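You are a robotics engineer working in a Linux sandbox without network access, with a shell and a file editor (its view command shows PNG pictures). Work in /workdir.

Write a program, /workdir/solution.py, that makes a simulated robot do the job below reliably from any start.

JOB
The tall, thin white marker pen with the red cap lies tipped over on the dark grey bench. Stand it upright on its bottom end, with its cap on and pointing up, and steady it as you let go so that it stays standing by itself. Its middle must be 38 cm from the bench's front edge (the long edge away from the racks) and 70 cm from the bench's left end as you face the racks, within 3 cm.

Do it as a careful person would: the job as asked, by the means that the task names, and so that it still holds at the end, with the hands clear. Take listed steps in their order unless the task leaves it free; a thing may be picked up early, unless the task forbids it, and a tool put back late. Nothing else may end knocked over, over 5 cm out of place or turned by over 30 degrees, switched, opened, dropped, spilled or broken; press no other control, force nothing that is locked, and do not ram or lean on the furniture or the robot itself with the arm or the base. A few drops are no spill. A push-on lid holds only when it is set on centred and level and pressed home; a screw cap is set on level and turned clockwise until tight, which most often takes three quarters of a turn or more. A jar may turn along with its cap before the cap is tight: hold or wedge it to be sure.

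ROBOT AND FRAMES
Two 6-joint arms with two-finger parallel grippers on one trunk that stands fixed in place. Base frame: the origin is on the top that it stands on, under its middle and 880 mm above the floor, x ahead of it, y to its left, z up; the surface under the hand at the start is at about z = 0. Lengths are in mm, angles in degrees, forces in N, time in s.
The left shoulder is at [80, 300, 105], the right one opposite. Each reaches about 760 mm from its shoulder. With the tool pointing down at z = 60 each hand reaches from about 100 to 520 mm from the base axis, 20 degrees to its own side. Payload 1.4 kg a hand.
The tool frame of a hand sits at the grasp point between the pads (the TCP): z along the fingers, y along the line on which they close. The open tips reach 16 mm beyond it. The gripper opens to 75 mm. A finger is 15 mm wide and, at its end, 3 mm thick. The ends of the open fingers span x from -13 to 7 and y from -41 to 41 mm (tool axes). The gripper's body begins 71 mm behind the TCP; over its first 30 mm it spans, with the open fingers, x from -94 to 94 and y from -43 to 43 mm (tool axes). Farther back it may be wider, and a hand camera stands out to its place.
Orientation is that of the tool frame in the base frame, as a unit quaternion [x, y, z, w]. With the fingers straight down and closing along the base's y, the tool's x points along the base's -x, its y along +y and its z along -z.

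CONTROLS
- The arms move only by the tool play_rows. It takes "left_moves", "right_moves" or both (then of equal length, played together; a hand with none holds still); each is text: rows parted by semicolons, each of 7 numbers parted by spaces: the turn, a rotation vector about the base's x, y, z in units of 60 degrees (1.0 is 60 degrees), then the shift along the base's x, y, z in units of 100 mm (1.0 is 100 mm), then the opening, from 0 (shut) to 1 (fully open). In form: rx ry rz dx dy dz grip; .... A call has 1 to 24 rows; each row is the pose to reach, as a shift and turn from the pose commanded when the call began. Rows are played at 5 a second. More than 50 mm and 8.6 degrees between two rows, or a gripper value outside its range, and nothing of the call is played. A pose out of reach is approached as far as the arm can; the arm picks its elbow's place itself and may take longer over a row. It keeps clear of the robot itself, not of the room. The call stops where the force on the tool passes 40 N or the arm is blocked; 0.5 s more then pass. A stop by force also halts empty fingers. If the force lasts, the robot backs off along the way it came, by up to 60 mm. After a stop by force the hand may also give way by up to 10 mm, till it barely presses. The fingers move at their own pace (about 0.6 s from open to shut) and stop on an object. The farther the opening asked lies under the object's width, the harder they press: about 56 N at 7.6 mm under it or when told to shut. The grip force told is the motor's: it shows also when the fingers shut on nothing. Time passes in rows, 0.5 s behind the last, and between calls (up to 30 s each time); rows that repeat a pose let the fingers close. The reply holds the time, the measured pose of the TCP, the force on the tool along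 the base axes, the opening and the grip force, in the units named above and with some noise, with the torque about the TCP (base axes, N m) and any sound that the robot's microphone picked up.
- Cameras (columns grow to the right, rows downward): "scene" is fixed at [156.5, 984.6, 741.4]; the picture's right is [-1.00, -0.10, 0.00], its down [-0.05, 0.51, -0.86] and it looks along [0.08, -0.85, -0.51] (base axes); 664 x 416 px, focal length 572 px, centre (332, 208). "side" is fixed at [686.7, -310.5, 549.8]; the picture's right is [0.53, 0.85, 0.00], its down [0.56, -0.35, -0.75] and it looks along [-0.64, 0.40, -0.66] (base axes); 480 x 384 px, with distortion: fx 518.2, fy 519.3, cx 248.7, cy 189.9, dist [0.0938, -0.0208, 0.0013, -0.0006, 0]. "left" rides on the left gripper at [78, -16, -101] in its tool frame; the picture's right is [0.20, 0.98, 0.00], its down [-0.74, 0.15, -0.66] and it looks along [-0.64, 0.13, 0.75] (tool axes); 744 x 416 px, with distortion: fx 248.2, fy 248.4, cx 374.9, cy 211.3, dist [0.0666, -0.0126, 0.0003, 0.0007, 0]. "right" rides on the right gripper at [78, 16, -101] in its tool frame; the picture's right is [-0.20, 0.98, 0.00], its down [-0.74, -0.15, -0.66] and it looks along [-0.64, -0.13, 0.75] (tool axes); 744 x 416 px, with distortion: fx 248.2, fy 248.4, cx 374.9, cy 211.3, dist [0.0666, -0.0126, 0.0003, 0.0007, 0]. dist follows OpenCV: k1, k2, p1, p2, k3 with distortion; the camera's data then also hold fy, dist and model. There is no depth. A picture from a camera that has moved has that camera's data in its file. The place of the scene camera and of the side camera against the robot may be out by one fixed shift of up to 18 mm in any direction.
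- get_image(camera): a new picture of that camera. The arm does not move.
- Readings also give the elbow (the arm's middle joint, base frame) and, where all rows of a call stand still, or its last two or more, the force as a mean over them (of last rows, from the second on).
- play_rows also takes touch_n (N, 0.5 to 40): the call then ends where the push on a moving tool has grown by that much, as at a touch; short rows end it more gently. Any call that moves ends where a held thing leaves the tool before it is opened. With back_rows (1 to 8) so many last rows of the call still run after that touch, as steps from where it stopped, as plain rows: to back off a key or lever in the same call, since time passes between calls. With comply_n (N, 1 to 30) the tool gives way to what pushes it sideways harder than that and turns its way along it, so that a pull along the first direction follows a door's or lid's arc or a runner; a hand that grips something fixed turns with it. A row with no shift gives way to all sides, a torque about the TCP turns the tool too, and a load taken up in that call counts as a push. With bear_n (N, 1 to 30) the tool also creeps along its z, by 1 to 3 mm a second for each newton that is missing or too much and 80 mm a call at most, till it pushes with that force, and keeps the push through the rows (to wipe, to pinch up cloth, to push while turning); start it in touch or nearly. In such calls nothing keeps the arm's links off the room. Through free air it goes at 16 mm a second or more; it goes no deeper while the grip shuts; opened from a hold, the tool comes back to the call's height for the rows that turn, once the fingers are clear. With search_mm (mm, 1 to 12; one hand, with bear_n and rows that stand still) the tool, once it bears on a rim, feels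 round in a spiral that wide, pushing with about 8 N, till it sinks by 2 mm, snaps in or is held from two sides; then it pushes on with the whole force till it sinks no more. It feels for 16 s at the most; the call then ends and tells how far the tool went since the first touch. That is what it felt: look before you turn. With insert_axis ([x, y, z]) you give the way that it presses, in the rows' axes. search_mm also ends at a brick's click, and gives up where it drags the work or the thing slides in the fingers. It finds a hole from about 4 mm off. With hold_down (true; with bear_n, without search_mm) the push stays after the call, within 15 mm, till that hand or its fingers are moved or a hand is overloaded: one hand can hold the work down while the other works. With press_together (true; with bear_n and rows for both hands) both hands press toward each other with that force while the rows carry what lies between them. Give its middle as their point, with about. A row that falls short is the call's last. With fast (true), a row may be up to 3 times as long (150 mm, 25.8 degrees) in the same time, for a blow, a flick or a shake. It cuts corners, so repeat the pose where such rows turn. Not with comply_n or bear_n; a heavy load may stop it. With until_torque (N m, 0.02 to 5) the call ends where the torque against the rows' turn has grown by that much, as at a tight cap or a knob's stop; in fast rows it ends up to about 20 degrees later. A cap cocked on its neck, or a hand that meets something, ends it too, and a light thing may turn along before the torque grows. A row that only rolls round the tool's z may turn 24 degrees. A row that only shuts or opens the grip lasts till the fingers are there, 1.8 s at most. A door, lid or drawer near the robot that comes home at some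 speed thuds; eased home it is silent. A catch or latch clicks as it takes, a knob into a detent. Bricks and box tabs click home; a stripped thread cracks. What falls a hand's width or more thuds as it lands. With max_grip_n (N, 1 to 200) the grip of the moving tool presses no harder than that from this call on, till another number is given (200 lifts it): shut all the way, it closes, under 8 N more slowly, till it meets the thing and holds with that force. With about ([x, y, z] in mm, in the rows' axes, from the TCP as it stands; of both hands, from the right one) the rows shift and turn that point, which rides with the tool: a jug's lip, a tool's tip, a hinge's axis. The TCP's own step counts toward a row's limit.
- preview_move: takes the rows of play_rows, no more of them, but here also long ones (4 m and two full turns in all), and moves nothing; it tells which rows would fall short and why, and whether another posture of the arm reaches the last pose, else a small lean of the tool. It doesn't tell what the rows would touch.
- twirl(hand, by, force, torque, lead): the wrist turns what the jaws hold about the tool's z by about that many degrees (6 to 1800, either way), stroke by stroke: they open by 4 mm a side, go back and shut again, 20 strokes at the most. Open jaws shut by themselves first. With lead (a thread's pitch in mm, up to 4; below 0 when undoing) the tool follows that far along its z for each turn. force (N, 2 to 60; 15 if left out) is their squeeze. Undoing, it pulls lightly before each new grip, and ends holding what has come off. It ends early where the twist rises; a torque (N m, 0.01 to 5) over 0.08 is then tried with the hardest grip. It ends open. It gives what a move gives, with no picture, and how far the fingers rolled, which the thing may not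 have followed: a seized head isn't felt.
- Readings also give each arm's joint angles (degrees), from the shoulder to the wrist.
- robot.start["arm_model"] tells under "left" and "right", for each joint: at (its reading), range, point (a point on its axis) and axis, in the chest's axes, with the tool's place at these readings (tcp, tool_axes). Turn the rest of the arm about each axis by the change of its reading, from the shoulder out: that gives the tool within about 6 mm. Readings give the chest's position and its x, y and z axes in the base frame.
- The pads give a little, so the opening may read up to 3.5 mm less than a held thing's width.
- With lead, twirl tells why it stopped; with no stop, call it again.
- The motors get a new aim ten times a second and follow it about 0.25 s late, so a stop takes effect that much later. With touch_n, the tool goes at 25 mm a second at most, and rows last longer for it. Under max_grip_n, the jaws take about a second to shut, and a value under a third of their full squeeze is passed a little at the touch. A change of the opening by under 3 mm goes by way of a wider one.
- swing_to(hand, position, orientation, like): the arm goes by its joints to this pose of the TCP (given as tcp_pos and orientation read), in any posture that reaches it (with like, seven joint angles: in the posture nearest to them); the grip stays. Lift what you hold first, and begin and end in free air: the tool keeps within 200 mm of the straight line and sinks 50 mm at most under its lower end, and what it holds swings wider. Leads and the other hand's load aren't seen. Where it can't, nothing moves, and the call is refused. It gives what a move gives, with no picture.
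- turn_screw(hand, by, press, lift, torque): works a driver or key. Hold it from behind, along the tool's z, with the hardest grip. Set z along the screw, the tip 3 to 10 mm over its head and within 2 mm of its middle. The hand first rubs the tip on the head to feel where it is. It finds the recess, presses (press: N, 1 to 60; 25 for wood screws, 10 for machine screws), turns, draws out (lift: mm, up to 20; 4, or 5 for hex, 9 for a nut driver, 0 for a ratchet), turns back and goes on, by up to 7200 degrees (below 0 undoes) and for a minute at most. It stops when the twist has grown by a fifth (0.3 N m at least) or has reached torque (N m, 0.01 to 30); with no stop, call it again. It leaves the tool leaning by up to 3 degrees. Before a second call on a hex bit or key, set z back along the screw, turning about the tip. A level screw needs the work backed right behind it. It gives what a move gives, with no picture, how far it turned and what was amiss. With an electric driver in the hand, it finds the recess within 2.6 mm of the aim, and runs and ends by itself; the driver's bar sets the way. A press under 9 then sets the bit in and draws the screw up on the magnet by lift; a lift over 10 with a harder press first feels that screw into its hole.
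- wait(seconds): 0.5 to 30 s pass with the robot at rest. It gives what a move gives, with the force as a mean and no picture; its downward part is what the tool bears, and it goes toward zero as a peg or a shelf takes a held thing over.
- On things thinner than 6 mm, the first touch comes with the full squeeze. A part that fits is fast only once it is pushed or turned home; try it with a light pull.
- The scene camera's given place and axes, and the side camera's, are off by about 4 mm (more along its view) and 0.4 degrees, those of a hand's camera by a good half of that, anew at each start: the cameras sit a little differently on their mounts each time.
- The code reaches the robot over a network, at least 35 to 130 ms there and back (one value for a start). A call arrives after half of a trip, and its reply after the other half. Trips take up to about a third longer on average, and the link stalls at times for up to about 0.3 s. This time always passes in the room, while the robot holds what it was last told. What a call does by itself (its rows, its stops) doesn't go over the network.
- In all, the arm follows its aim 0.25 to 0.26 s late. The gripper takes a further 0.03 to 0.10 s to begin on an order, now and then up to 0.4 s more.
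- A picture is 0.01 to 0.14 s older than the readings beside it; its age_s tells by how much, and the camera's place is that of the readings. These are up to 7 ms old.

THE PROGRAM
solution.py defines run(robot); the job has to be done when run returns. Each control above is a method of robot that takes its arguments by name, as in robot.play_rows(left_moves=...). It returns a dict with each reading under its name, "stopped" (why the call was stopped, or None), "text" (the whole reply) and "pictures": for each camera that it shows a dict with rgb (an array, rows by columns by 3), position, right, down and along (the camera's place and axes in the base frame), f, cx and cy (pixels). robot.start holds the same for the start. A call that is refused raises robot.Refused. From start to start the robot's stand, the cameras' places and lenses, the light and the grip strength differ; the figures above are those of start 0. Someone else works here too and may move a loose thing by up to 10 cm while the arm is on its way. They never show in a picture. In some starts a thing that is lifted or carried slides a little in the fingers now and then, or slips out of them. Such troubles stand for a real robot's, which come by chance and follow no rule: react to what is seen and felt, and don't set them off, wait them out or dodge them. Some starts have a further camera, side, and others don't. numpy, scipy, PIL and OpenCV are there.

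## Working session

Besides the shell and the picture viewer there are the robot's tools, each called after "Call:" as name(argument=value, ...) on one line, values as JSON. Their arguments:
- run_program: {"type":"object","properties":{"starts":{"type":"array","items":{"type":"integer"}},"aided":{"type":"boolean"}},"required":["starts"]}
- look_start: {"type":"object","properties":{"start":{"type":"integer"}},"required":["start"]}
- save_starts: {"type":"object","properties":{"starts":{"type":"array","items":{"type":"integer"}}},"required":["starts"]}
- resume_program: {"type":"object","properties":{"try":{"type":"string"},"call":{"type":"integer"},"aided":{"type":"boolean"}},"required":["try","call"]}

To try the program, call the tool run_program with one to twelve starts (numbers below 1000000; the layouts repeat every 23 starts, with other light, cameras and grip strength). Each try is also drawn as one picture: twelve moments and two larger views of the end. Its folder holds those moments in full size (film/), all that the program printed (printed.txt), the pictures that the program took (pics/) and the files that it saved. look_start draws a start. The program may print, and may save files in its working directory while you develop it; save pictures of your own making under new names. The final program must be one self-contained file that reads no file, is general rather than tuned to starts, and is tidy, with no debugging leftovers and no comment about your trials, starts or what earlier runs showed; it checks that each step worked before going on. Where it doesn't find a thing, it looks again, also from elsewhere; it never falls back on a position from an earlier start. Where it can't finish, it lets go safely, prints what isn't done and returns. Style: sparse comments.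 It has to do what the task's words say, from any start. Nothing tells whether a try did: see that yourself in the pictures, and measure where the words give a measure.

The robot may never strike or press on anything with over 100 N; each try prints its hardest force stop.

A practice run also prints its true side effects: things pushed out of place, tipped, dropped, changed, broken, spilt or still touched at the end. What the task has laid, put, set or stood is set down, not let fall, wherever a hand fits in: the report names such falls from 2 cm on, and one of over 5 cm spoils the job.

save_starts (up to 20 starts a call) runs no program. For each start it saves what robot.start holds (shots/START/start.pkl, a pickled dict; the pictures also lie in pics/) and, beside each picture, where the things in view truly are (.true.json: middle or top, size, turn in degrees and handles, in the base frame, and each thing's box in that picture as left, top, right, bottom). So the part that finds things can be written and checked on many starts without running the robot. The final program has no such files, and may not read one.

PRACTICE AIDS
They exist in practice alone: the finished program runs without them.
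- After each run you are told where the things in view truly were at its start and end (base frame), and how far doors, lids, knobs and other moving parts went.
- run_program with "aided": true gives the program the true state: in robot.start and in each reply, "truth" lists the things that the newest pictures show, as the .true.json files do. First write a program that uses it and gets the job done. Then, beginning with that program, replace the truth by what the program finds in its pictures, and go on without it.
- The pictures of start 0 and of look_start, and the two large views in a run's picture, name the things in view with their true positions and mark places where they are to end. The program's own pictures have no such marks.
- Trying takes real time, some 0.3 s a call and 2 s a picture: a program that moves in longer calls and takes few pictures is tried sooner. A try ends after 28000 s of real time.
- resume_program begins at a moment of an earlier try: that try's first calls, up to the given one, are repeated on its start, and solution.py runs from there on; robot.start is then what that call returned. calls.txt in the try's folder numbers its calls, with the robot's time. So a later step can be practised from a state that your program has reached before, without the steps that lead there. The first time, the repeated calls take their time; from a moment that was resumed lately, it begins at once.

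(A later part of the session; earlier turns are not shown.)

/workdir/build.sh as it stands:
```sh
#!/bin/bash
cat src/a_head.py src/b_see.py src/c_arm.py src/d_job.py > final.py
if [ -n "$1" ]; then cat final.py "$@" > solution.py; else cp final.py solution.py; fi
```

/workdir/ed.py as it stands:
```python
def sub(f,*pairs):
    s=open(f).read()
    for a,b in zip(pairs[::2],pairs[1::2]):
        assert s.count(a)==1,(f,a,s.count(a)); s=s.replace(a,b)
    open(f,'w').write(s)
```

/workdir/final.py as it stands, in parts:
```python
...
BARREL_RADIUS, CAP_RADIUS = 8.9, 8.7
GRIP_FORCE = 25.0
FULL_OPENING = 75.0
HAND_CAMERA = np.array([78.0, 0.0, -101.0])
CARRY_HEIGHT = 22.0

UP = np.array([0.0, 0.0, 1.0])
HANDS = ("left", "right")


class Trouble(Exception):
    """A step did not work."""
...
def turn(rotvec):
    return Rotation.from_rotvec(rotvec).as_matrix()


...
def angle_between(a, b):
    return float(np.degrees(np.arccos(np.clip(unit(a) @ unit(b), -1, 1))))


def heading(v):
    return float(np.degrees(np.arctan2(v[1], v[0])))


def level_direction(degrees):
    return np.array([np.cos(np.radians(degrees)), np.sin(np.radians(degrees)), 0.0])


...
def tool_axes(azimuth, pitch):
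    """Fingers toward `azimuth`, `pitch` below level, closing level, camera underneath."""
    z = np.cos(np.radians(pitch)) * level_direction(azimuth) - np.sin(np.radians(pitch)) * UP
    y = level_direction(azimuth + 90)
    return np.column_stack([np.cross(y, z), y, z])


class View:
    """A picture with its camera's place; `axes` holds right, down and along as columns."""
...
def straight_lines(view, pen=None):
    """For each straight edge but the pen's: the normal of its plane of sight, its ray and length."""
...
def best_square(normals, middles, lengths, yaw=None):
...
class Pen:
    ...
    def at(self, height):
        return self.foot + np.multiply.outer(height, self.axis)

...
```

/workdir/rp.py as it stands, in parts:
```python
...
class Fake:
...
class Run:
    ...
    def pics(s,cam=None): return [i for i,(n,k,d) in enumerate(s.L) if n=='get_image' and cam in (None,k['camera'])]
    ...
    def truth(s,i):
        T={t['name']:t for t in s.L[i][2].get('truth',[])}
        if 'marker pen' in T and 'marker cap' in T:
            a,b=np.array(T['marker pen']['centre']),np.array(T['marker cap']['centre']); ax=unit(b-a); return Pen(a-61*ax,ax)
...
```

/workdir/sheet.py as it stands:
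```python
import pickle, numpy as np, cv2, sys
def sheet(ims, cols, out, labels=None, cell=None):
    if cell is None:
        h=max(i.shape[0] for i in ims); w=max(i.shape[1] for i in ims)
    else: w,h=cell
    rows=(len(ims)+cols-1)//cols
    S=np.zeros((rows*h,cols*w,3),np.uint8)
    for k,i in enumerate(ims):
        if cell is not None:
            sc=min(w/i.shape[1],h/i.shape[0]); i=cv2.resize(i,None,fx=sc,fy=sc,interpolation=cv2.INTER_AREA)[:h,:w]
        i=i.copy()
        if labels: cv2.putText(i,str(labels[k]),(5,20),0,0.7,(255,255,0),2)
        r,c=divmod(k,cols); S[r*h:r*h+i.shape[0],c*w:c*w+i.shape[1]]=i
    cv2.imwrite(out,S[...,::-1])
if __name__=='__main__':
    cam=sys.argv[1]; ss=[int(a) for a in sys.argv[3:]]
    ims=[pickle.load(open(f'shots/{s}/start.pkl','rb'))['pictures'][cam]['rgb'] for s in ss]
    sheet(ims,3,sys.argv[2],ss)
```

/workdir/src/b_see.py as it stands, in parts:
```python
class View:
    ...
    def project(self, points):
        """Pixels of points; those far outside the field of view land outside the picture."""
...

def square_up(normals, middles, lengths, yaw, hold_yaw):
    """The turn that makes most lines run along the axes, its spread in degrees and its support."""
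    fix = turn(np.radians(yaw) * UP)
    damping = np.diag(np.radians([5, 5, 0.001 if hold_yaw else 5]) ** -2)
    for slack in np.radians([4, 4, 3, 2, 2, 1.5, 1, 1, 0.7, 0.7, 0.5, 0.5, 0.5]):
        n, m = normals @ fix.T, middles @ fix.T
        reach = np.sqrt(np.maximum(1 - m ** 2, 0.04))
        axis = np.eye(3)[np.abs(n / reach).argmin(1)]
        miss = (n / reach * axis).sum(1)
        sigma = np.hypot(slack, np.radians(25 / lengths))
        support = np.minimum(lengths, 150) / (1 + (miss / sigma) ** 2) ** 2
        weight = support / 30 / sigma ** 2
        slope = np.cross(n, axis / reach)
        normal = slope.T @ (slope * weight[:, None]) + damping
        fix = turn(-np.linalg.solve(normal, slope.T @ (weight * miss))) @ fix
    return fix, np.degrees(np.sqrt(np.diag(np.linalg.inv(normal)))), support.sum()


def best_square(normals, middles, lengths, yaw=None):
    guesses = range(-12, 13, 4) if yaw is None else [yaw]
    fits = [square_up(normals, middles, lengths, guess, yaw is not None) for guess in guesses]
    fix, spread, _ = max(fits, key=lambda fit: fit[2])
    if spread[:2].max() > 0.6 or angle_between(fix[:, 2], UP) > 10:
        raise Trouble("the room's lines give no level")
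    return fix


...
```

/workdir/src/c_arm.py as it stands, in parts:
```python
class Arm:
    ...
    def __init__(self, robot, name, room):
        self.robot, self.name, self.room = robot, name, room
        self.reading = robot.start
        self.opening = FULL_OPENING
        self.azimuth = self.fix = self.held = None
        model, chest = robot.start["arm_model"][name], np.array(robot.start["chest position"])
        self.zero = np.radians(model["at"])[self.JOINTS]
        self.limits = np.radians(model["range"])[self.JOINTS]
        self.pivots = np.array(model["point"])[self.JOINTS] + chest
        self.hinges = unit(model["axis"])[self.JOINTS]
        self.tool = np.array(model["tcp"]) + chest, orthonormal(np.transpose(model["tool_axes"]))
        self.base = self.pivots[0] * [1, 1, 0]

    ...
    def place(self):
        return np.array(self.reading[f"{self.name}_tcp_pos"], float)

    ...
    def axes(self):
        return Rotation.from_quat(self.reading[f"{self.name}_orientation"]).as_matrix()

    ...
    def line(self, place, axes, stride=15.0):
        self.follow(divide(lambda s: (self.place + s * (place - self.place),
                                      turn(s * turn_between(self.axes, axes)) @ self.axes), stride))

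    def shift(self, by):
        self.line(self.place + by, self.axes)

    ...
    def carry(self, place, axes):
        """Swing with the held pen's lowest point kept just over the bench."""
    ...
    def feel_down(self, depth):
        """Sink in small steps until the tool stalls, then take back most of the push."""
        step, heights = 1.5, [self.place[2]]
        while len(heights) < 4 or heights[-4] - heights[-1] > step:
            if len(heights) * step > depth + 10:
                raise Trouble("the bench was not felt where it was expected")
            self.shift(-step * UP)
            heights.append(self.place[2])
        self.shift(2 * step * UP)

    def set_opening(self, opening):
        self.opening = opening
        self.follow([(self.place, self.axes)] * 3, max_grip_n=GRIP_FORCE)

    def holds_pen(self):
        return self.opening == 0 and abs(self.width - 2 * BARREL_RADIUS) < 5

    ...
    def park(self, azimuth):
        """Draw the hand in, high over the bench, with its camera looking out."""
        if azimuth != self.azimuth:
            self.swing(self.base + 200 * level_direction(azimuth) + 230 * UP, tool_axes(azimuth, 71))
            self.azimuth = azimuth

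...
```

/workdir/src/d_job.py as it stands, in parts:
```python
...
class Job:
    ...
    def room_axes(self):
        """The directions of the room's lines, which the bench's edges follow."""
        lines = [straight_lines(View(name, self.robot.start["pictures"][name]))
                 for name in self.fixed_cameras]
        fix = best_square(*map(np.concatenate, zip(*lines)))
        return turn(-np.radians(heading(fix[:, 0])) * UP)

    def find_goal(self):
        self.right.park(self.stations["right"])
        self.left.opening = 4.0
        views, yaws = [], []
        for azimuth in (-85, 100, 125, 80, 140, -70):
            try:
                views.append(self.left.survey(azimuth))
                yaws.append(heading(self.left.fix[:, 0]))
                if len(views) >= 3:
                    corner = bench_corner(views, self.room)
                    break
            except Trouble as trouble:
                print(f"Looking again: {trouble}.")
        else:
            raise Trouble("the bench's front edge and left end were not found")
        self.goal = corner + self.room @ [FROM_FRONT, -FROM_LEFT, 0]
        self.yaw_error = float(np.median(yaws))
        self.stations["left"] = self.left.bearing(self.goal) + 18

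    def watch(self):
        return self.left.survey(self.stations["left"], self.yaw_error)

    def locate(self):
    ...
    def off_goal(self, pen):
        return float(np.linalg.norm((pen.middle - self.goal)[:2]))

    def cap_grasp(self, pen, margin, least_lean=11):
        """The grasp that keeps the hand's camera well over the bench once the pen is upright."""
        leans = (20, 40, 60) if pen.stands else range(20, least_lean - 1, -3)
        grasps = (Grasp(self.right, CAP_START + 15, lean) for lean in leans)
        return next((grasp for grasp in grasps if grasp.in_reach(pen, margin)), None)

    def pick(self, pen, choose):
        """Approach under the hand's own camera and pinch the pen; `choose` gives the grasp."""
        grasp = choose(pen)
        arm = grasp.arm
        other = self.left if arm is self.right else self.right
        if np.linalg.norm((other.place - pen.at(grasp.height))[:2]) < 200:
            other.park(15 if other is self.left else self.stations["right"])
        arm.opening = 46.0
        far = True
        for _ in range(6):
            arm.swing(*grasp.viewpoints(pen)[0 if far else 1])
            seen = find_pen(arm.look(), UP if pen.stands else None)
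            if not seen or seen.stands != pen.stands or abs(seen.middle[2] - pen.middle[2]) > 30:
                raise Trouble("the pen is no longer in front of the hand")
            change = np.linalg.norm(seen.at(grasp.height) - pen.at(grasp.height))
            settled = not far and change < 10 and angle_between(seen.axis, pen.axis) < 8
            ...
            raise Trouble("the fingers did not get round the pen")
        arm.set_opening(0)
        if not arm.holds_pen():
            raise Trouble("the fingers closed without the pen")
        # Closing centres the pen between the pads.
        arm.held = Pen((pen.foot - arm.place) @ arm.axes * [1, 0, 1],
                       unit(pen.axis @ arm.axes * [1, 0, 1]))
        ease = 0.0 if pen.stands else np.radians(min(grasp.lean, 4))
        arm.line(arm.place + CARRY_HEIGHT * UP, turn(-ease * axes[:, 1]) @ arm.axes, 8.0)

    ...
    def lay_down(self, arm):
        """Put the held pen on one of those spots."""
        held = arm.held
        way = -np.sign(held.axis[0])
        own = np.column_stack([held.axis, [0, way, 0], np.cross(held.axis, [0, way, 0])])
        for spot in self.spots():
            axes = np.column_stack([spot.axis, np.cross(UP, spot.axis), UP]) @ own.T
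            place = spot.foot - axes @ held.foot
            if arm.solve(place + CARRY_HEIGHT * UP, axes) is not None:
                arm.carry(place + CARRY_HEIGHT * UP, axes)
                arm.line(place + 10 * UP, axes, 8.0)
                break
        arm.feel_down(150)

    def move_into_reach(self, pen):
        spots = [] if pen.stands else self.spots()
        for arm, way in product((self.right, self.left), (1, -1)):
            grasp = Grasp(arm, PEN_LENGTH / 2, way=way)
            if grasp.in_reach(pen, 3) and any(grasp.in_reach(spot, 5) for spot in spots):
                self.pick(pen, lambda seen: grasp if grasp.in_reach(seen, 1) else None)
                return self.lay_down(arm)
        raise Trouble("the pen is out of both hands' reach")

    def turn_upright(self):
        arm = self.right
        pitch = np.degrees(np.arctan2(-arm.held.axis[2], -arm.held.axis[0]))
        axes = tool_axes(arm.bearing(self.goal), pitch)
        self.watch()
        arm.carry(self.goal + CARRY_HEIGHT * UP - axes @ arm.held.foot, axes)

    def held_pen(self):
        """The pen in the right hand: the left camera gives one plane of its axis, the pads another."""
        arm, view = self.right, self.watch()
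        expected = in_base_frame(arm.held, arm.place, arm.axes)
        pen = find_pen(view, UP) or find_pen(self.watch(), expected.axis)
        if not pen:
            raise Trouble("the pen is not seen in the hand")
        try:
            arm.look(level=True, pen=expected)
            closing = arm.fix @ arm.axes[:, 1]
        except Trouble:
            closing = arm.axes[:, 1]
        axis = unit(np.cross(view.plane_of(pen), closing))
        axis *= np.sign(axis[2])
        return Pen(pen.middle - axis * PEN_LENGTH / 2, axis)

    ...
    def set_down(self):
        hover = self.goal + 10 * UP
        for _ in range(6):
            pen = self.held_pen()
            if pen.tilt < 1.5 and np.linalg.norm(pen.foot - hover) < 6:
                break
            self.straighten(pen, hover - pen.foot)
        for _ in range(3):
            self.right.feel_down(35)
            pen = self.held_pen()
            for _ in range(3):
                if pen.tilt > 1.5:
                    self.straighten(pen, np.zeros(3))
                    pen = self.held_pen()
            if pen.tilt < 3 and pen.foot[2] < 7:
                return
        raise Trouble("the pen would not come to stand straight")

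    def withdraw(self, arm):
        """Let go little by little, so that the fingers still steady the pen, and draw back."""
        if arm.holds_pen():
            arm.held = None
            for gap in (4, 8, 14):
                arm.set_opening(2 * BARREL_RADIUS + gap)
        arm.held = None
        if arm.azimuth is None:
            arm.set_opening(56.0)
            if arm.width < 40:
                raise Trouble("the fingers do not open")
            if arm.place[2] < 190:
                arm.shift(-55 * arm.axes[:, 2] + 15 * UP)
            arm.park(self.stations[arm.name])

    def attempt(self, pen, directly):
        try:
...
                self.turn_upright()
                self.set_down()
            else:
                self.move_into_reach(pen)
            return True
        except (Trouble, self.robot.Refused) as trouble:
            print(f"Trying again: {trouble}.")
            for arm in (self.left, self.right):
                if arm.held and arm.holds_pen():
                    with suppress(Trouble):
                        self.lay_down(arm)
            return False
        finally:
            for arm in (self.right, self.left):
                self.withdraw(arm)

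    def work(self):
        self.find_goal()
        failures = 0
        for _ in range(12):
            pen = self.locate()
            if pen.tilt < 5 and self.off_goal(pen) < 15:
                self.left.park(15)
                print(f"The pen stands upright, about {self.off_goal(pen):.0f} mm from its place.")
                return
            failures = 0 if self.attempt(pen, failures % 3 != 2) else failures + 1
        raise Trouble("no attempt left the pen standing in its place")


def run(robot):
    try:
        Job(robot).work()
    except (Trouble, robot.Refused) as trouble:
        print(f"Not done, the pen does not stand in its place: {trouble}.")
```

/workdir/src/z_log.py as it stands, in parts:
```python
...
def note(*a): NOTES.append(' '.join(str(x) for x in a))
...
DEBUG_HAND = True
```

Call:
run_program(starts=[3,6,7,9], aided=true)

```text
start 3: the program ran to its end; ended at 71 s after 53 calls; force stops 0; side effects: none; picture: runs/010_start3/film.png
truly, at the start (base frame, mm): marker pen middle [331.0, -91.0, 9.0], turned -90.0 degrees; pricing bench top [277.0, 10.0, 0.0], turned -90.0 degrees; surface cleaner bottle middle [400.0, 485.0, 131.0], turned -96.0 degrees; rubber stamp middle [230.0, -340.0, 39.0], turned -90.0 degrees; marker cap middle [383.0, -91.0, 9.0], turned -90.0 degrees; stock card middle [350.0, -300.0, 0.0], turned -93.0 degrees; sponge middle [240.0, 490.0, 16.0]; ink pad middle [484.0, -310.0, 6.0], turned -90.0 degrees; price list middle [505.0, -90.0, 0.0]; bathroom cleaner bottle middle [250.0, -480.0, 115.0], turned -97.0 degrees; bottle cap middle [449.0, -462.0, 197.0], turned -85.0 degrees; bathroom cleaner bottle middle [724.0, 228.0, 115.0], turned -90.0 degrees; floor cleaner bottle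 middle [415.0, 635.0, 131.0], turned -82.0 degrees; toilet cleaner bottle middle [450.0, -472.0, 94.0], turned -85.0 degrees; ink pad lid middle [559.0, -310.0, 12.0], turned to 175.0 degrees (shut 0.0, open 175.0); bathroom cleaner bottle middle [730.0, 441.0, 115.0], turned -86.0 degrees
truly, at the end (base frame, mm): marker pen middle [301.0, 8.0, 61.0], turned 37.0 degrees; pricing bench top [277.0, 10.0, 0.0], turned -90.0 degrees; bottle cap middle [401.0, 495.0, 251.0], turned -96.0 degrees; marker cap middle [301.0, 8.0, 113.0], turned 37.0 degrees; surface cleaner bottle middle [400.0, 485.0, 131.0], turned -96.0 degrees; sponge middle [240.0, 490.0, 16.0]; rubber stamp middle [230.0, -340.0, 39.0], turned -90.0 degrees; stock card middle [350.0, -300.0, 0.0], turned -93.0 degrees; spray bottle middle [240.0, 635.0, 135.0], turned -90.0 degrees; bottle cap middle [413.0, 649.0, 249.0], turned -82.0 degrees; bathroom cleaner bottle middle [250.0, -480.0, 115.0], turned -97.0 degrees; floor cleaner bottle middle [415.0, 635.0, 131.0], turned -82.0 degrees; price list middle [505.0, -90.0, 0.0]; ink pad middle [484.0, -310.0, 6.0], turned -90.0 degrees; bottle cap middle [449.0, -462.0, 197.0], turned -85.0 degrees; toilet cleaner bottle middle [450.0, -472.0, 94.0], turned -85.0 degrees
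truly, parts that move: ink pad lid turns from 0 (shut) to 175 (open) degrees: 175 at the start, 175 to 175 on the way, 175 at the end; spray bottle trigger turns from 0 (shut) to 20 (open) degrees: -0 at the start, -0 to -0 on the way, -0 at the end
The pen stands upright, about 3 mm from its place.

start 6: the program ran to its end; ended at 153 s after 118 calls; force stops 0; side effects: none; picture: runs/010_start6/film.png
truly, at the start (base frame, mm): marker pen middle [331.0, -91.0, 9.0], turned -90.0 degrees; pricing bench top [277.0, 10.0, 0.0], turned -90.0 degrees; surface cleaner bottle middle [400.0, 485.0, 131.0], turned -96.0 degrees; rubber stamp middle [230.0, -340.0, 39.0], turned -90.0 degrees; stock card middle [350.0, -300.0, 0.0], turned -93.0 degrees; marker cap middle [383.0, -91.0, 9.0], turned -90.0 degrees; sponge middle [240.0, 490.0, 16.0]; bottle cap middle [250.0, -480.0, 217.0], turned -97.0 degrees; bathroom cleaner bottle middle [250.0, -480.0, 115.0], turned -97.0 degrees; ink pad middle [484.0, -310.0, 6.0], turned -90.0 degrees; price list middle [505.0, -90.0, 0.0]; bottle cap middle [449.0, -462.0, 197.0], turned -85.0 degrees; bathroom cleaner bottle middle [724.0, 228.0, 115.0], turned -90.0 degrees; floor cleaner bottle middle [415.0, 635.0, 131.0], turned -82.0 degrees; toilet cleaner bottle middle [450.0, -472.0, 94.0], turned -85.0 degrees; bottle cap middle [724.0, 228.0, 217.0], turned -90.0 degrees
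truly, at the end (base frame, mm): marker pen middle [301.0, 11.0, 61.0], turned 144.0 degrees; pricing bench top [277.0, 10.0, 0.0], turned -90.0 degrees; bottle cap middle [401.0, 495.0, 251.0], turned -96.0 degrees; marker cap middle [301.0, 11.0, 113.0], turned 144.0 degrees; surface cleaner bottle middle [400.0, 485.0, 131.0], turned -96.0 degrees; sponge middle [240.0, 490.0, 16.0]; rubber stamp middle [230.0, -340.0, 39.0], turned -90.0 degrees; stock card middle [350.0, -300.0, 0.0], turned -93.0 degrees; spray bottle middle [240.0, 635.0, 135.0], turned -90.0 degrees; bottle cap middle [413.0, 649.0, 249.0], turned -82.0 degrees; bathroom cleaner bottle middle [250.0, -480.0, 115.0], turned -97.0 degrees; floor cleaner bottle middle [415.0, 635.0, 131.0], turned -82.0 degrees; ink pad middle [484.0, -310.0, 6.0], turned -90.0 degrees; price list middle [505.0, -90.0, 0.0]; bottle cap middle [449.0, -462.0, 197.0], turned -85.0 degrees; toilet cleaner bottle middle [450.0, -472.0, 94.0], turned -85.0 degrees
truly, parts that move: ink pad lid turns from 0 (shut) to 175 (open) degrees: 175 at the start, 175 to 175 on the way, 175 at the end; spray bottle trigger turns from 0 (shut) to 20 (open) degrees: -0 at the start, -0 to -0 on the way, -0 at the end
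Trying again: stopped in row 10 (right hand): the held thing left the tool; the commanded pose is now the measured one.
The pen stands upright, about 5 mm from its place.

start 7: the program ran to its end; ended at 70 s after 53 calls; force stops 0; side effects: none; picture: runs/010_start7/film.png
truly, at the start (base frame, mm): marker pen middle [281.0, 10.0, 9.0], turned -90.0 degrees; pricing bench top [226.0, 110.0, 0.0], turned -90.0 degrees; ink pad middle [434.0, -210.0, 6.0], turned -90.0 degrees; bottle cap middle [399.0, -361.0, 197.0], turned -85.0 degrees; toilet cleaner bottle middle [400.0, -372.0, 94.0], turned -85.0 degrees; stock card middle [300.0, -200.0, 0.0], turned -93.0 degrees; ink pad lid middle [509.0, -210.0, 12.0], turned to 175.0 degrees (shut 0.0, open 175.0); rubber stamp middle [180.0, -240.0, 39.0], turned -90.0 degrees; bathroom cleaner bottle middle [200.0, -380.0, 115.0], turned -97.0 degrees; bottle cap middle [200.0, -380.0, 217.0], turned -97.0 degrees; marker cap middle [333.0, 9.0, 9.0], turned -90.0 degrees; price list middle [455.0, 10.0, 0.0]; toilet cleaner bottle middle [385.0, -512.0, 94.0], turned -100.0 degrees; bottle cap middle [527.0, -507.0, 197.0], turned -102.0 degrees; dented toilet cleaner bottle middle [525.0, -517.0, 94.0], turned -102.0 degrees; toilet cleaner bottle middle [702.0, -105.0, 94.0], turned -74.0 degrees
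truly, at the end (base frame, mm): marker pen middle [251.0, 111.0, 61.0], turned 58.0 degrees; pricing bench top [226.0, 110.0, 0.0], turned -90.0 degrees; rubber stamp middle [180.0, -240.0, 39.0], turned -90.0 degrees; bottle cap middle [200.0, -380.0, 217.0], turned -97.0 degrees; stock card middle [300.0, -200.0, 0.0], turned -93.0 degrees; bathroom cleaner bottle middle [200.0, -380.0, 115.0], turned -97.0 degrees; bottle cap middle [351.0, 595.0, 251.0], turned -96.0 degrees; marker cap middle [251.0, 111.0, 113.0], turned 58.0 degrees; bottle cap middle [399.0, -361.0, 197.0], turned -85.0 degrees; surface cleaner bottle middle [350.0, 585.0, 131.0], turned -96.0 degrees; ink pad middle [434.0, -210.0, 6.0], turned -90.0 degrees; toilet cleaner bottle middle [400.0, -372.0, 94.0], turned -85.0 degrees; sponge middle [190.0, 590.0, 16.0]; bottle cap middle [210.0, -510.0, 217.0], turned -78.0 degrees; bathroom cleaner bottle middle [210.0, -510.0, 115.0], turned -78.0 degrees; ink pad lid middle [509.0, -210.0, 12.0], turned to 175.0 degrees (shut 0.0, open 175.0)
truly, parts that move: ink pad lid turns from 0 (shut) to 175 (open) degrees: 175 at the start, 175 to 175 on the way, 175 at the end; pen drawer slides from 0 (shut) to 320 (open) mm: 0 at the start, 0 to 0 on the way, 0 at the end; card drawer slides from 0 (shut) to 320 (open) mm: 0 at the start, 0 to 0 on the way, 0 at the end; spray bottle trigger turns from 0 (shut) to 20 (open) degrees: -0 at the start, -0 to -0 on the way, -0 at the end
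The pen stands upright, about 5 mm from its place.

start 9: the program ran to its end; ended at 97 s after 77 calls; force stops 0; side effects: none; picture: runs/010_start9/film.png
truly, at the start (base frame, mm): marker pen middle [281.0, 10.0, 9.0], turned -90.0 degrees; pricing bench top [226.0, 110.0, 0.0], turned -90.0 degrees; ink pad middle [434.0, -210.0, 6.0], turned -90.0 degrees; bottle cap middle [399.0, -361.0, 197.0], turned -85.0 degrees; stock card middle [300.0, -200.0, 0.0], turned -93.0 degrees; toilet cleaner bottle middle [400.0, -372.0, 94.0], turned -85.0 degrees; ink pad lid middle [509.0, -210.0, 12.0], turned to 175.0 degrees (shut 0.0, open 175.0); rubber stamp middle [180.0, -240.0, 39.0], turned -90.0 degrees; marker cap middle [333.0, 9.0, 9.0], turned -90.0 degrees; bathroom cleaner bottle middle [200.0, -380.0, 115.0], turned -97.0 degrees; bottle cap middle [200.0, -380.0, 217.0], turned -97.0 degrees; price list middle [455.0, 10.0, 0.0]; bottle cap middle [386.0, -502.0, 197.0], turned -100.0 degrees; toilet cleaner bottle middle [385.0, -512.0, 94.0], turned -100.0 degrees; bottle cap middle [527.0, -507.0, 197.0], turned -102.0 degrees; dented toilet cleaner bottle middle [525.0, -517.0, 94.0], turned -102.0 degrees
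truly, at the end (base frame, mm): marker pen middle [253.0, 104.0, 61.0], turned 84.0 degrees; pricing bench top [226.0, 110.0, 0.0], turned -90.0 degrees; rubber stamp middle [180.0, -240.0, 39.0], turned -90.0 degrees; bottle cap middle [200.0, -380.0, 217.0], turned -97.0 degrees; stock card middle [300.0, -200.0, 0.0], turned -93.0 degrees; bathroom cleaner bottle middle [200.0, -380.0, 115.0], turned -97.0 degrees; bottle cap middle [351.0, 595.0, 251.0], turned -96.0 degrees; marker cap middle [253.0, 104.0, 113.0], turned 84.0 degrees; surface cleaner bottle middle [350.0, 585.0, 131.0], turned -96.0 degrees; bottle cap middle [399.0, -361.0, 197.0], turned -85.0 degrees; sponge middle [190.0, 590.0, 16.0]; ink pad middle [434.0, -210.0, 6.0], turned -90.0 degrees; toilet cleaner bottle middle [400.0, -372.0, 94.0], turned -85.0 degrees; bottle cap middle [210.0, -510.0, 217.0], turned -78.0 degrees; bathroom cleaner bottle middle [210.0, -510.0, 115.0], turned -78.0 degrees; ink pad lid middle [509.0, -210.0, 12.0], turned to 175.0 degrees (shut 0.0, open 175.0)
truly, parts that move: ink pad lid turns from 0 (shut) to 175 (open) degrees: 175 at the start, 175 to 175 on the way, 175 at the end; pen drawer slides from 0 (shut) to 320 (open) mm: 0 at the start, 0 to 0 on the way, 0 at the end; card drawer slides from 0 (shut) to 320 (open) mm: 0 at the start, 0 to 0 on the way, 0 at the end; spray bottle trigger turns from 0 (shut) to 20 (open) degrees: -0 at the start, -0 to -0 on the way, -0 at the end
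Trying again: stopped in row 8 (right hand): the held thing left the tool; the commanded pose is now the measured one.
The pen stands upright, about 4 mm from its place.
```

```bash
cd /workdir && for s in 3 6 7 9; do echo == $s; grep -v 'see ' runs/010_start$s/notes.txt | cut -c1-150; done
```

```text
== 3
8 find_goal [287.2  10.4   0. ] yaw 0.7
10 locate foot [259.8 -87.2   8.9] ax [57.3 -0.5 -0. ] m 0.98 TRUE foot [270. -91.   9.] ax [57.3  0.   0. ] tilt 90 low -2.0
22 feel 22.4 [-0.6 -2.3 -0.3 -0.4 -0.4  0.5]
24 in hand h 106.6 y -3.1 depth 12.0 17.5
25 pick [('foot [97.5 -0.  43.6] ax [-54.6  -0.  -17.4] m 0.00', 17.5)]
28 turn_upright [279.5   0.2 127.3]
30 held_pen foot [264.4  11.8  16. ] ax [ 3.1 -0.6 57.2] m 0.00 tilt 3.2 fix True TRUE foot [275.5   6.2  13.1] ax [ 3.3 -1.1 57.2] tilt 3 low 13.0
31 straighten [296.8  -0.5 122.1]
33 held_pen foot [285.8  11.1  11.4] ax [-0.  -0.1 57.3] m 0.00 tilt 0.1 fix True TRUE foot [298.    6.2   9. ] ax [ 0.  -1.1 57.3] tilt 0 low 9.0
43 feel 122.1 [-0.6 -2.2 -1.5 -1.5 -1.3 -1.4 -0.4 -0.1  0.   0.5]
45 held_pen foot [288.6  13.9   2.7] ax [-0.4 -0.9 57.3] m 0.00 tilt 1.0 fix True TRUE foot [300.    8.2   0. ] ax [ 0.  -1.1 57.3] tilt 1 low 0.0
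52 locate foot [290.3  11.4   0. ] ax [ 0.1  0.1 57.3] m 0.93 TRUE foot [301.   8.   0.] ax [ 0.   0.  57.3] tilt 0 low 0.0
== 6
8 find_goal [310.5   9.6   0. ] yaw 0.3
10 locate foot [283.2 -87.6   8.9] ax [57.3 -0.4 -0. ] m 0.98 TRUE foot [270. -91.   9.] ax [57.3  0.   0. ] tilt 90 low -2.0
27 feel 25.9 [-0.7 -1.5 -1.9 -1.4 -0.9 -1.1 -1.5 -0.2 -0.3 -0.5  0.4]
29 in hand h 109.3 y 1.2 depth 7.1 17.3
30 pick [('foot [99.  -0.  37.4] ax [-54.5   0.  -17.6] m 0.00', 17.3)]
32 turn_upright TROUBLE stopped in row 10 (right hand): the held thing left the tool; the commanded pose is now the measured one
36 locate foot [296.9 -92.2   8.9] ax [57.1  5.1 -0. ] m 0.97 TRUE foot [284.2 -93.7   9. ] ax [57.1  4.4  0. ] tilt 90 low -2.0
49 feel 23.2 [-1.5 -1.4 -1.7 -1.1 -0.2 -0.2  0.2]
51 in hand h 72.4 y 1.4 depth 7.9 16.8
52 pick [('foot [68. -0.  7.] ax [-57.3  -0.   -0. ] m 0.00', 16.7)]
63 feel 27.1 [-1.1 -1.8 -1.1 -1.1 -1.  -0.8 -0.3 -0.2  0.4]
63 move_into_reach 
70 locate foot [229.  -16.6   8.9] ax [ 55.5 -14.2  -0. ] m 0.98 TRUE foot [216.  -18.7   9. ] ax [ 55.5 -14.4   0. ] tilt 90 low 0.0
86 feel 26.9 [-2.8 -0.5 -1.4 -0.9 -1.1 -2.1 -0.1 -0.4 -0.3  0.4]
88 in hand h 106.9 y 1.2 depth 8.2 17.3
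89 pick [('foot [95.9 -0.  42.9] ax [-53.7   0.  -20.1] m 0.00', 17.3)]
92 turn_upright [305.5   2.4 126.5]
94 held_pen foot [314.2   1.3   2.9] ax [ 6.3  1.5 56.9] m 0.00 tilt 6.5 fix True TRUE foot [302.   -1.2   2.4] ax [ 6.6  1.1 56.9] tilt 7 low 1.0
95 straighten [289.6   8.4 134.1]
97 held_pen foot [311.9  10.6   9.1] ax [ 0.1 -0.4 57.3] m 0.00 tilt 0.4 fix True TRUE foot [297.8   8.   10. ] ax [ 1.1  0.  57.3] tilt 1 low 10.0
108 feel 134.1 [ 0.1 -1.9 -1.5 -1.6 -1.2 -1.6 -1.4 -0.6 -0.1 -0.1  1.1]
110 held_pen foot [314.4  12.4  -1.1] ax [-0.3 -0.8 57.3] m 0.00 tilt 0.8 fix True TRUE foot [301.   11.2   0. ] ax [ 0.  -1.1 57.3] tilt 1 low 0.0
117 locate foot [313.6  13.8   0. ] ax [ 0.1  0.1 57.3] m 0.98 TRUE foot [301.  11.   0.] ax [ 0.   0.  57.3] tilt 0 low 0.0
== 7
8 find_goal [250.7 110.8   0. ] yaw 0.3
10 locate foot [224.   11.4   8.9] ax [57.3 -0.9 -0. ] m 0.99 TRUE foot [220.   11.2   9. ] ax [57.3 -1.1  0. ] tilt 90 low -2.0
23 feel 23.5 [-0.9 -0.9 -1.7 -0.5 -0.5 -0.2  0.7]
25 in hand h 106.2 y 0.2 depth 10.0 17.6
26 pick [('foot [96.1 -0.  41.5] ax [-54.6   0.  -17.5] m 0.00', 17.6)]
29 turn_upright [245.8 102.  125.3]
31 held_pen foot [260.5  97.8   6.9] ax [ 1.3  4.9 57.1] m 0.00 tilt 5.1 fix True TRUE foot [257.7  96.5   3.1] ax [ 2.2  3.3 57.2] tilt 5 low 2.0
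32 straighten [234.3 105.6 128.7]
34 held_pen foot [252.1 111.1  10. ] ax [ 0.3 -0.3 57.3] m 0.00 tilt 0.4 fix True TRUE foot [251. 107.   6.] ax [ 0.   0.  57.3] tilt 0 low 6.0
43 feel 128.7 [-0.1 -1.8 -1.7 -1.2 -0.9 -0.9 -0.3  0.1  0.6]
45 held_pen foot [253.1 114.2   4.5] ax [-0.2 -1.4 57.3] m 0.00 tilt 1.4 fix True TRUE foot [251.  110.2   0. ] ax [ 0.  -1.1 57.3] tilt 1 low 0.0
52 locate foot [255.1 111.5   0. ] ax [ 0.1  0.1 57.3] m 0.94 TRUE foot [251. 111.   0.] ax [ 0.   0.  57.3] tilt 0 low 0.0
== 9
8 find_goal [257.1 104.8   0. ] yaw 0.9
10 locate foot [225.6  14.6   8.9] ax [57.3 -0.6 -0. ] m 0.99 TRUE foot [220.   11.2   9. ] ax [57.3 -1.1  0. ] tilt 90 low -2.0
24 feel 24.9 [-0.6 -1.6 -1.5 -2.8 -0.3 -0.4 -0.3  0.7]
26 in hand h 107.5 y 1.5 depth 8.5 17.1
27 pick [('foot [99.1 -0.  34. ] ax [-55.5   0.  -14.4] m 0.00', 17.1)]
29 turn_upright TROUBLE stopped in row 8 (right hand): the held thing left the tool; the commanded pose is now the measured one
33 locate foot [229.2  23.    8.9] ax [57.3  1.2 -0. ] m 0.99 TRUE foot [224.   18.8   9. ] ax [57.3  1.1  0. ] tilt 90 low -2.0
46 feel 22.8 [-0.5 -1.7 -1.9 -0.2 -0.7 -0.2  0.4]
48 in hand h 108.2 y 1.4 depth 8.7 16.9
49 pick [('foot [98.8 -0.  35.8] ax [-55.4  -0.  -14.6] m 0.00', 16.9)]
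52 turn_upright [252.3  95.7 126.1]
54 held_pen foot [257.9  98.1  10.5] ax [ 2.5  3.5 57.1] m 0.00 tilt 4.4 fix True TRUE foot [252.5  94.7   9.1] ax [ 3.3  2.2 57.2] tilt 4 low 8.0
55 straighten [247.2  95.1 126.2]
57 held_pen foot [257.4 105.4  11.7] ax [ 0.  -0.1 57.3] m 0.00 tilt 0.1 fix True TRUE foot [251.8 101.2   9. ] ax [ 1.1 -1.1 57.3] tilt 1 low 9.0
67 feel 126.2 [-1.7 -1.5 -1.3 -0.5 -2.1 -1.4 -0.9 -0.1 -0.2  0.9]
69 held_pen foot [257.1 109.6   3.7] ax [-0.1 -0.9 57.3] m 0.00 tilt 0.9 fix True TRUE foot [251.8 103.2   0. ] ax [ 1.1 -1.1 57.3] tilt 2 low 0.0
76 locate foot [258.4 108.2   0. ] ax [ 0.   0.  57.3] m 0.95 TRUE foot [253. 104.   0.] ax [ 0.   0.  57.3] tilt 0 low 0.0
```

```bash
cd /workdir && python3 - <<'EOF'
from ed import sub
sub('src/a_head.py','CARRY_HEIGHT = 22.0','CARRY_HEIGHT = 28.0')
sub('src/c_arm.py','''        while len(heights) < 4 or heights[-4] - heights[-1] > step:
''','''        while not any(len(heights) > count and heights[-1 - count] - heights[-1] < least
                      for count, least in ((3, 1.6), (6, 4.8))):
''')
s=open('src/d_job.py').read()
a=s.index('    def attempt(self'); b=s.index('def run(robot)')
s=s[:a]+'''    def attempt(self, pen, directly):
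        if self.cap_grasp(pen, 5) and (directly or pen.stands):
            self.pick(pen, lambda seen: self.cap_grasp(seen, 3.5, 5))
            self.turn_upright()
            self.set_down()
            self.withdraw(self.right)
        else:
            self.move_into_reach(pen)

    def make_safe(self):
        for arm in (self.right, self.left):
            if arm.held and arm.holds_pen():
                with suppress(Trouble, self.robot.Refused):
                    self.lay_down(arm)
            if arm.azimuth is None:
                with suppress(Trouble, self.robot.Refused):
                    self.withdraw(arm)

    def work(self):
        self.find_goal()
        failures = 0
        for attempts_left in range(14, -1, -1):
            pen = self.locate()
            if pen.tilt < 5 and self.off_goal(pen) < 15:
                self.left.park(ASIDE["left"])
                print(f"The pen stands upright, about {self.off_goal(pen):.0f} mm from its place.")
                return
            if attempts_left:
                try:
                    self.attempt(pen, directly=failures % 3 != 2)
                    failures = 0
                except (Trouble, self.robot.Refused) as trouble:
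                    print(f"Trying again: {trouble}.")
                    failures += 1
                    self.make_safe()
        raise Trouble("no attempt left the pen standing in its place")


'''+s[b:]
open('src/d_job.py','w').write(s)
sub('src/d_job.py','''        if arm.holds_pen():
            arm.held = None
            for gap in (4, 8, 14):
                arm.set_opening(2 * BARREL_RADIUS + gap)
        arm.held = None
        if arm.azimuth is None:
            arm.set_opening(56.0)
            if arm.width < 40:
                raise Trouble("the fingers do not open")
            if arm.place[2] < 190:
                arm.shift(-55 * arm.axes[:, 2] + 15 * UP)
            arm.park(self.stations[arm.name])
''','''        arm.held = None
        if arm.holds_pen():
            for gap in (4, 8, 14):
                arm.set_opening(2 * BARREL_RADIUS + gap)
        arm.set_opening(56.0)
        if arm.width < 40:
            raise Trouble("the fingers do not open")
        if arm.place[2] < 190:
            arm.shift(-55 * arm.axes[:, 2] + 15 * UP)
        arm.opening = IDLE_OPENING
        arm.park(self.stations[arm.name])
''','''                return self.lay_down(arm)
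''','''                self.lay_down(arm)
                return self.withdraw(arm)
''','''        self.watch()
        arm.carry(''','''        arm.carry(''',
'''        if np.linalg.norm((other.place - pen.at(grasp.height))[:2]) < 200:
            other.park(15 if other is self.left else self.stations["right"])
''','''        other.park(self.stations[other.name])
        if arm is self.left or np.linalg.norm((other.place - pen.at(grasp.height))[:2]) < 200:
            other.park(ASIDE[other.name])
''','''        if not pen:
            raise Trouble("the pen is not seen in the hand")
''','''        if not pen or not pen.stands or np.linalg.norm(pen.middle - expected.middle) > 70:
            raise Trouble("the pen is not seen in the hand")
''','''        for _ in range(3):
            self.right.feel_down(35)''','''        for highest in (7, 14, 14):
            self.right.feel_down(35)''','pen.foot[2] < 7:','pen.foot[2] < highest:',
'''        self.right.park(self.stations["right"])
        self.left.opening = 4.0
''','''        self.right.park(self.stations["right"])
''','''        arm.line(arm.place + CARRY_HEIGHT * UP, turn''','''        arm.line(arm.place + 22 * UP, turn''')
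sub('src/c_arm.py','self.opening = FULL_OPENING\n','self.opening = IDLE_OPENING\n')
sub('src/a_head.py','FULL_OPENING = 75.0\n','FULL_OPENING, IDLE_OPENING = 75.0, 4.0\n','HANDS = ("left", "right")\n','HANDS = ("left", "right")\nASIDE = {"left": 15.0, "right": 30.0}  # azimuths at which a hand is out of the other\'s way\n')
EOF
./build.sh src/z_log.py
cat > t11.py <<'EOF'
from rp import *
import final
for m in (15,25,35):
    Y=[]
    for s in range(40):
        d=pickle.load(open(f'shots/{s}/start.pkl','rb')); row=[]
        for cams in (['scene'],['scene','side']):
            n,mi,l=map(np.concatenate,zip(*[straight_lines(View(c,d['pictures'][c])) for c in cams])); k=l>m
            row.append(heading(best_square(n[k],mi[k],l[k])[:,0]))
        Y.append(row)
    print(m,np.std(Y,0),np.abs(Y).max(0))
R=Run('runs/010_start7'); a=R.job.right
for run in ('runs/010_start7','runs/010_start3'):
    R=Run(run); a=R.job.right; mv=[d for n,k,d in R.L if n=='play_rows' and 'right_moves' in k]; a.reading=mv[-2]; pen=R.truth(R.pics()[-1])
    route=a.route(a.base+200*level_direction(45)+230*UP,tool_axes(45,71))
    print([ (lambda p,A:(round(np.linalg.norm((p+16*A[:,2]-pen.foot)[:2])),round(p[2])))(*route(s)) for s in np.linspace(0,1,7)])
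EOF
python3 t11.py
```

```text
15 [0.7  0.19] [4.06 0.48]
25 [0.3  0.19] [0.96 0.48]
35 [0.93 0.19] [4.62 0.48]
[(50, 149), (55, 149), (81, 154), (119, 165), (163, 181), (214, 203), (270, 230)]
[(44, 145), (48, 149), (61, 157), (83, 169), (112, 185), (148, 205), (189, 230)]
```

```bash
cd /workdir && cat > t11.py <<'EOF'
from rp import *
for s in range(40):
    d=pickle.load(open(f'shots/{s}/start.pkl','rb')); v=View('scene',d['pictures']['scene'])
    n,mi,l=straight_lines(v); fits=[square_up(n,mi,l,g,False) for g in range(-12,13,4)]
    F=sorted({(round(heading(f[:,0]),0),round(su,-1),round(angle_between(f[:,2],UP),1)) for f,sp,su in fits},key=lambda x:-x[1])
    if len(F)>1 and F[1][1]>0.85*F[0][1] and abs(F[0][0]-F[1][0])>1: print(s,[tuple(map(float,f)) for f in F[:3]])
    if s==29:
        im=cv2.resize(v.rgb.astype(np.uint8),None,fx=1.5,fy=1.5)
        fix=max(fits,key=lambda f:f[2])[0]; miss=np.degrees(np.abs((n@fix.T)[:,:2]).min(1)); miss0=np.degrees(np.abs(n[:,:2]).min(1))
        for k in range(len(n)):
            t=np.cross(n[k],mi[k])*l[k]/2/v.f; p=v.project(v.place+100*np.array([mi[k]-t,mi[k]+t]))*1.5
            if miss[k]<0.6 or miss0[k]<0.6: cv2.line(im,tuple(p[0].astype(int)),tuple(p[1].astype(int)),(255,0,0) if miss[k]<miss0[k] else (0,255,0),2)
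        cv2.imwrite('dev/a.png',im[...,::-1])
EOF
python3 t11.py
```

```text
29 [(4.0, 1360.0, 2.5), (1.0, 1310.0, 0.2), (3.0, 1210.0, 1.9)]
```

View /workdir/dev/a.png

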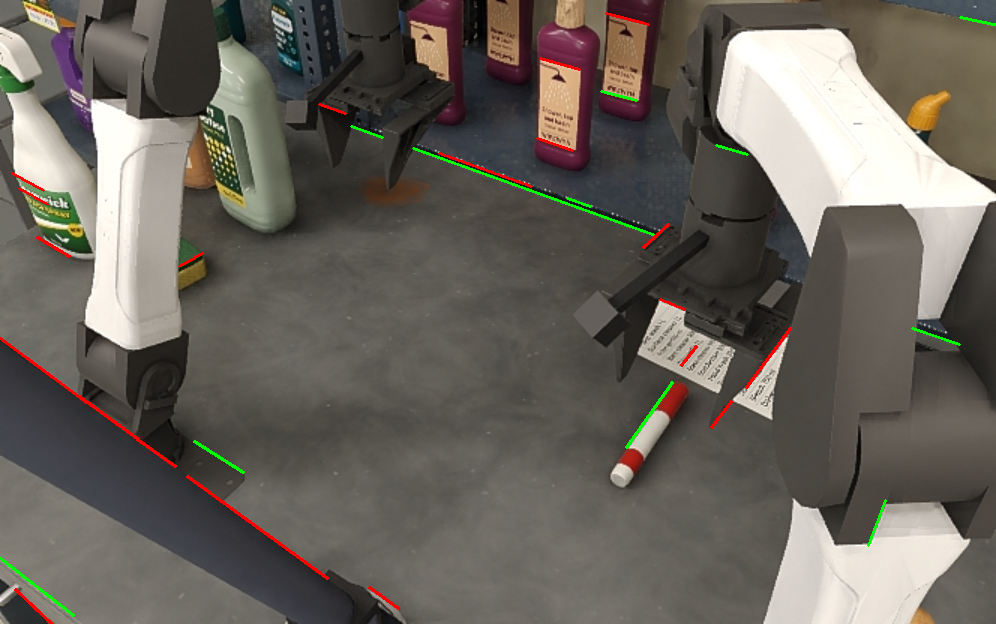

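```bash
cd /workdir && python3 - <<'EOF'
from ed import sub
sub('src/b_see.py','def square_up(normals, middles, lengths, yaw, hold_yaw):','def square_up(normals, middles, lengths, yaw, free):',
'np.radians([5, 5, 0.001 if hold_yaw else 5]) ** -2','np.radians(np.where(free, 5, 0.001)) ** -2',
'''def best_square(normals, middles, lengths, yaw=None):
    guesses = range(-12, 13, 4) if yaw is None else [yaw]
    fits = [square_up(normals, middles, lengths, guess, yaw is not None) for guess in guesses]
''','''def best_square(normals, middles, lengths, yaw=None, tilts=True):
    """The best such turn, with its yaw given or free and its tilt nil or free."""
    fits = [square_up(normals, middles, lengths, guess, (tilts, tilts, yaw is None))
            for guess in (range(-12, 13, 4) if yaw is None else [yaw])]
''','spread[:2].max() > 0.6','spread.max() > 0.6')
sub('src/d_job.py','''        lines = [straight_lines(View(name, self.robot.start["pictures"][name]))
                 for name in self.fixed_cameras]
        fix = best_square(*map(np.concatenate, zip(*lines)))
        return turn(-np.radians(heading(fix[:, 0])) * UP)
''','''        try:
            lines = [straight_lines(View(name, self.robot.start["pictures"][name]))
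                     for name in self.fixed_cameras]
            return best_square(*map(np.concatenate, zip(*lines)), tilts=False).T
        except Trouble:
            return np.eye(3)
''')
EOF
cat > src/z_scatter.py <<'EOF'

def scatter(robot):
    job = Job(robot); rng = np.random.default_rng(int(abs(robot.start['right_joint angles'][1] * 1000 + robot.start['pictures']['scene']['f'] * 77)))
    job.work(); job.find_goal = lambda: None
    for k in range(ROUNDS):
        try:
            pen = job.locate(); arm = job.right
            job.pick(pen, lambda seen: job.cap_grasp(seen, 3.5, 5))
            off = np.r_[rng.uniform(-60, 30, 2), 0]; way = rng.uniform(-180, 180); mode = 'stand' if rng.random() < 0.2 else 'drop'
            note('SCATTER', mode, off, round(way))
            if mode == 'stand':
                goal = job.goal; job.goal = goal + off
                try: job.set_down()
                finally: job.goal = goal
                job.withdraw(arm)
            else:
                R = turn(np.radians(13) * np.cross(UP, level_direction(way)))
                arm.line(arm.place + off, R @ arm.axes); arm.held = None; arm.set_opening(70); robot.wait(seconds=1.5); job.withdraw(arm)
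        except Trouble as t:
            note('SCATTER TROUBLE', t); job.make_safe()
        job.work()
ROUNDS = 5; DEBUG_HAND = False
def _run(robot):
    try: scatter(robot)
    except Trouble as t: print('NOT DONE', t)
EOF
./build.sh src/z_log.py src/z_scatter.py
cat > t11.py <<'EOF'
from rp import *
Y=[]
for s in range(40):
    d=pickle.load(open(f'shots/{s}/start.pkl','rb')); a=heading(Job(Fake(d)).room[:,0]); d['pictures'].pop('side'); Y.append([a,heading(Job(Fake(d)).room[:,0])])
print(np.std(Y,0),np.abs(Y).max(0),(np.array(Y)==0).sum(0))
EOF
python3 t11.py
```

```text
[0.22 0.35] [0.57 0.89] [0 0]
```

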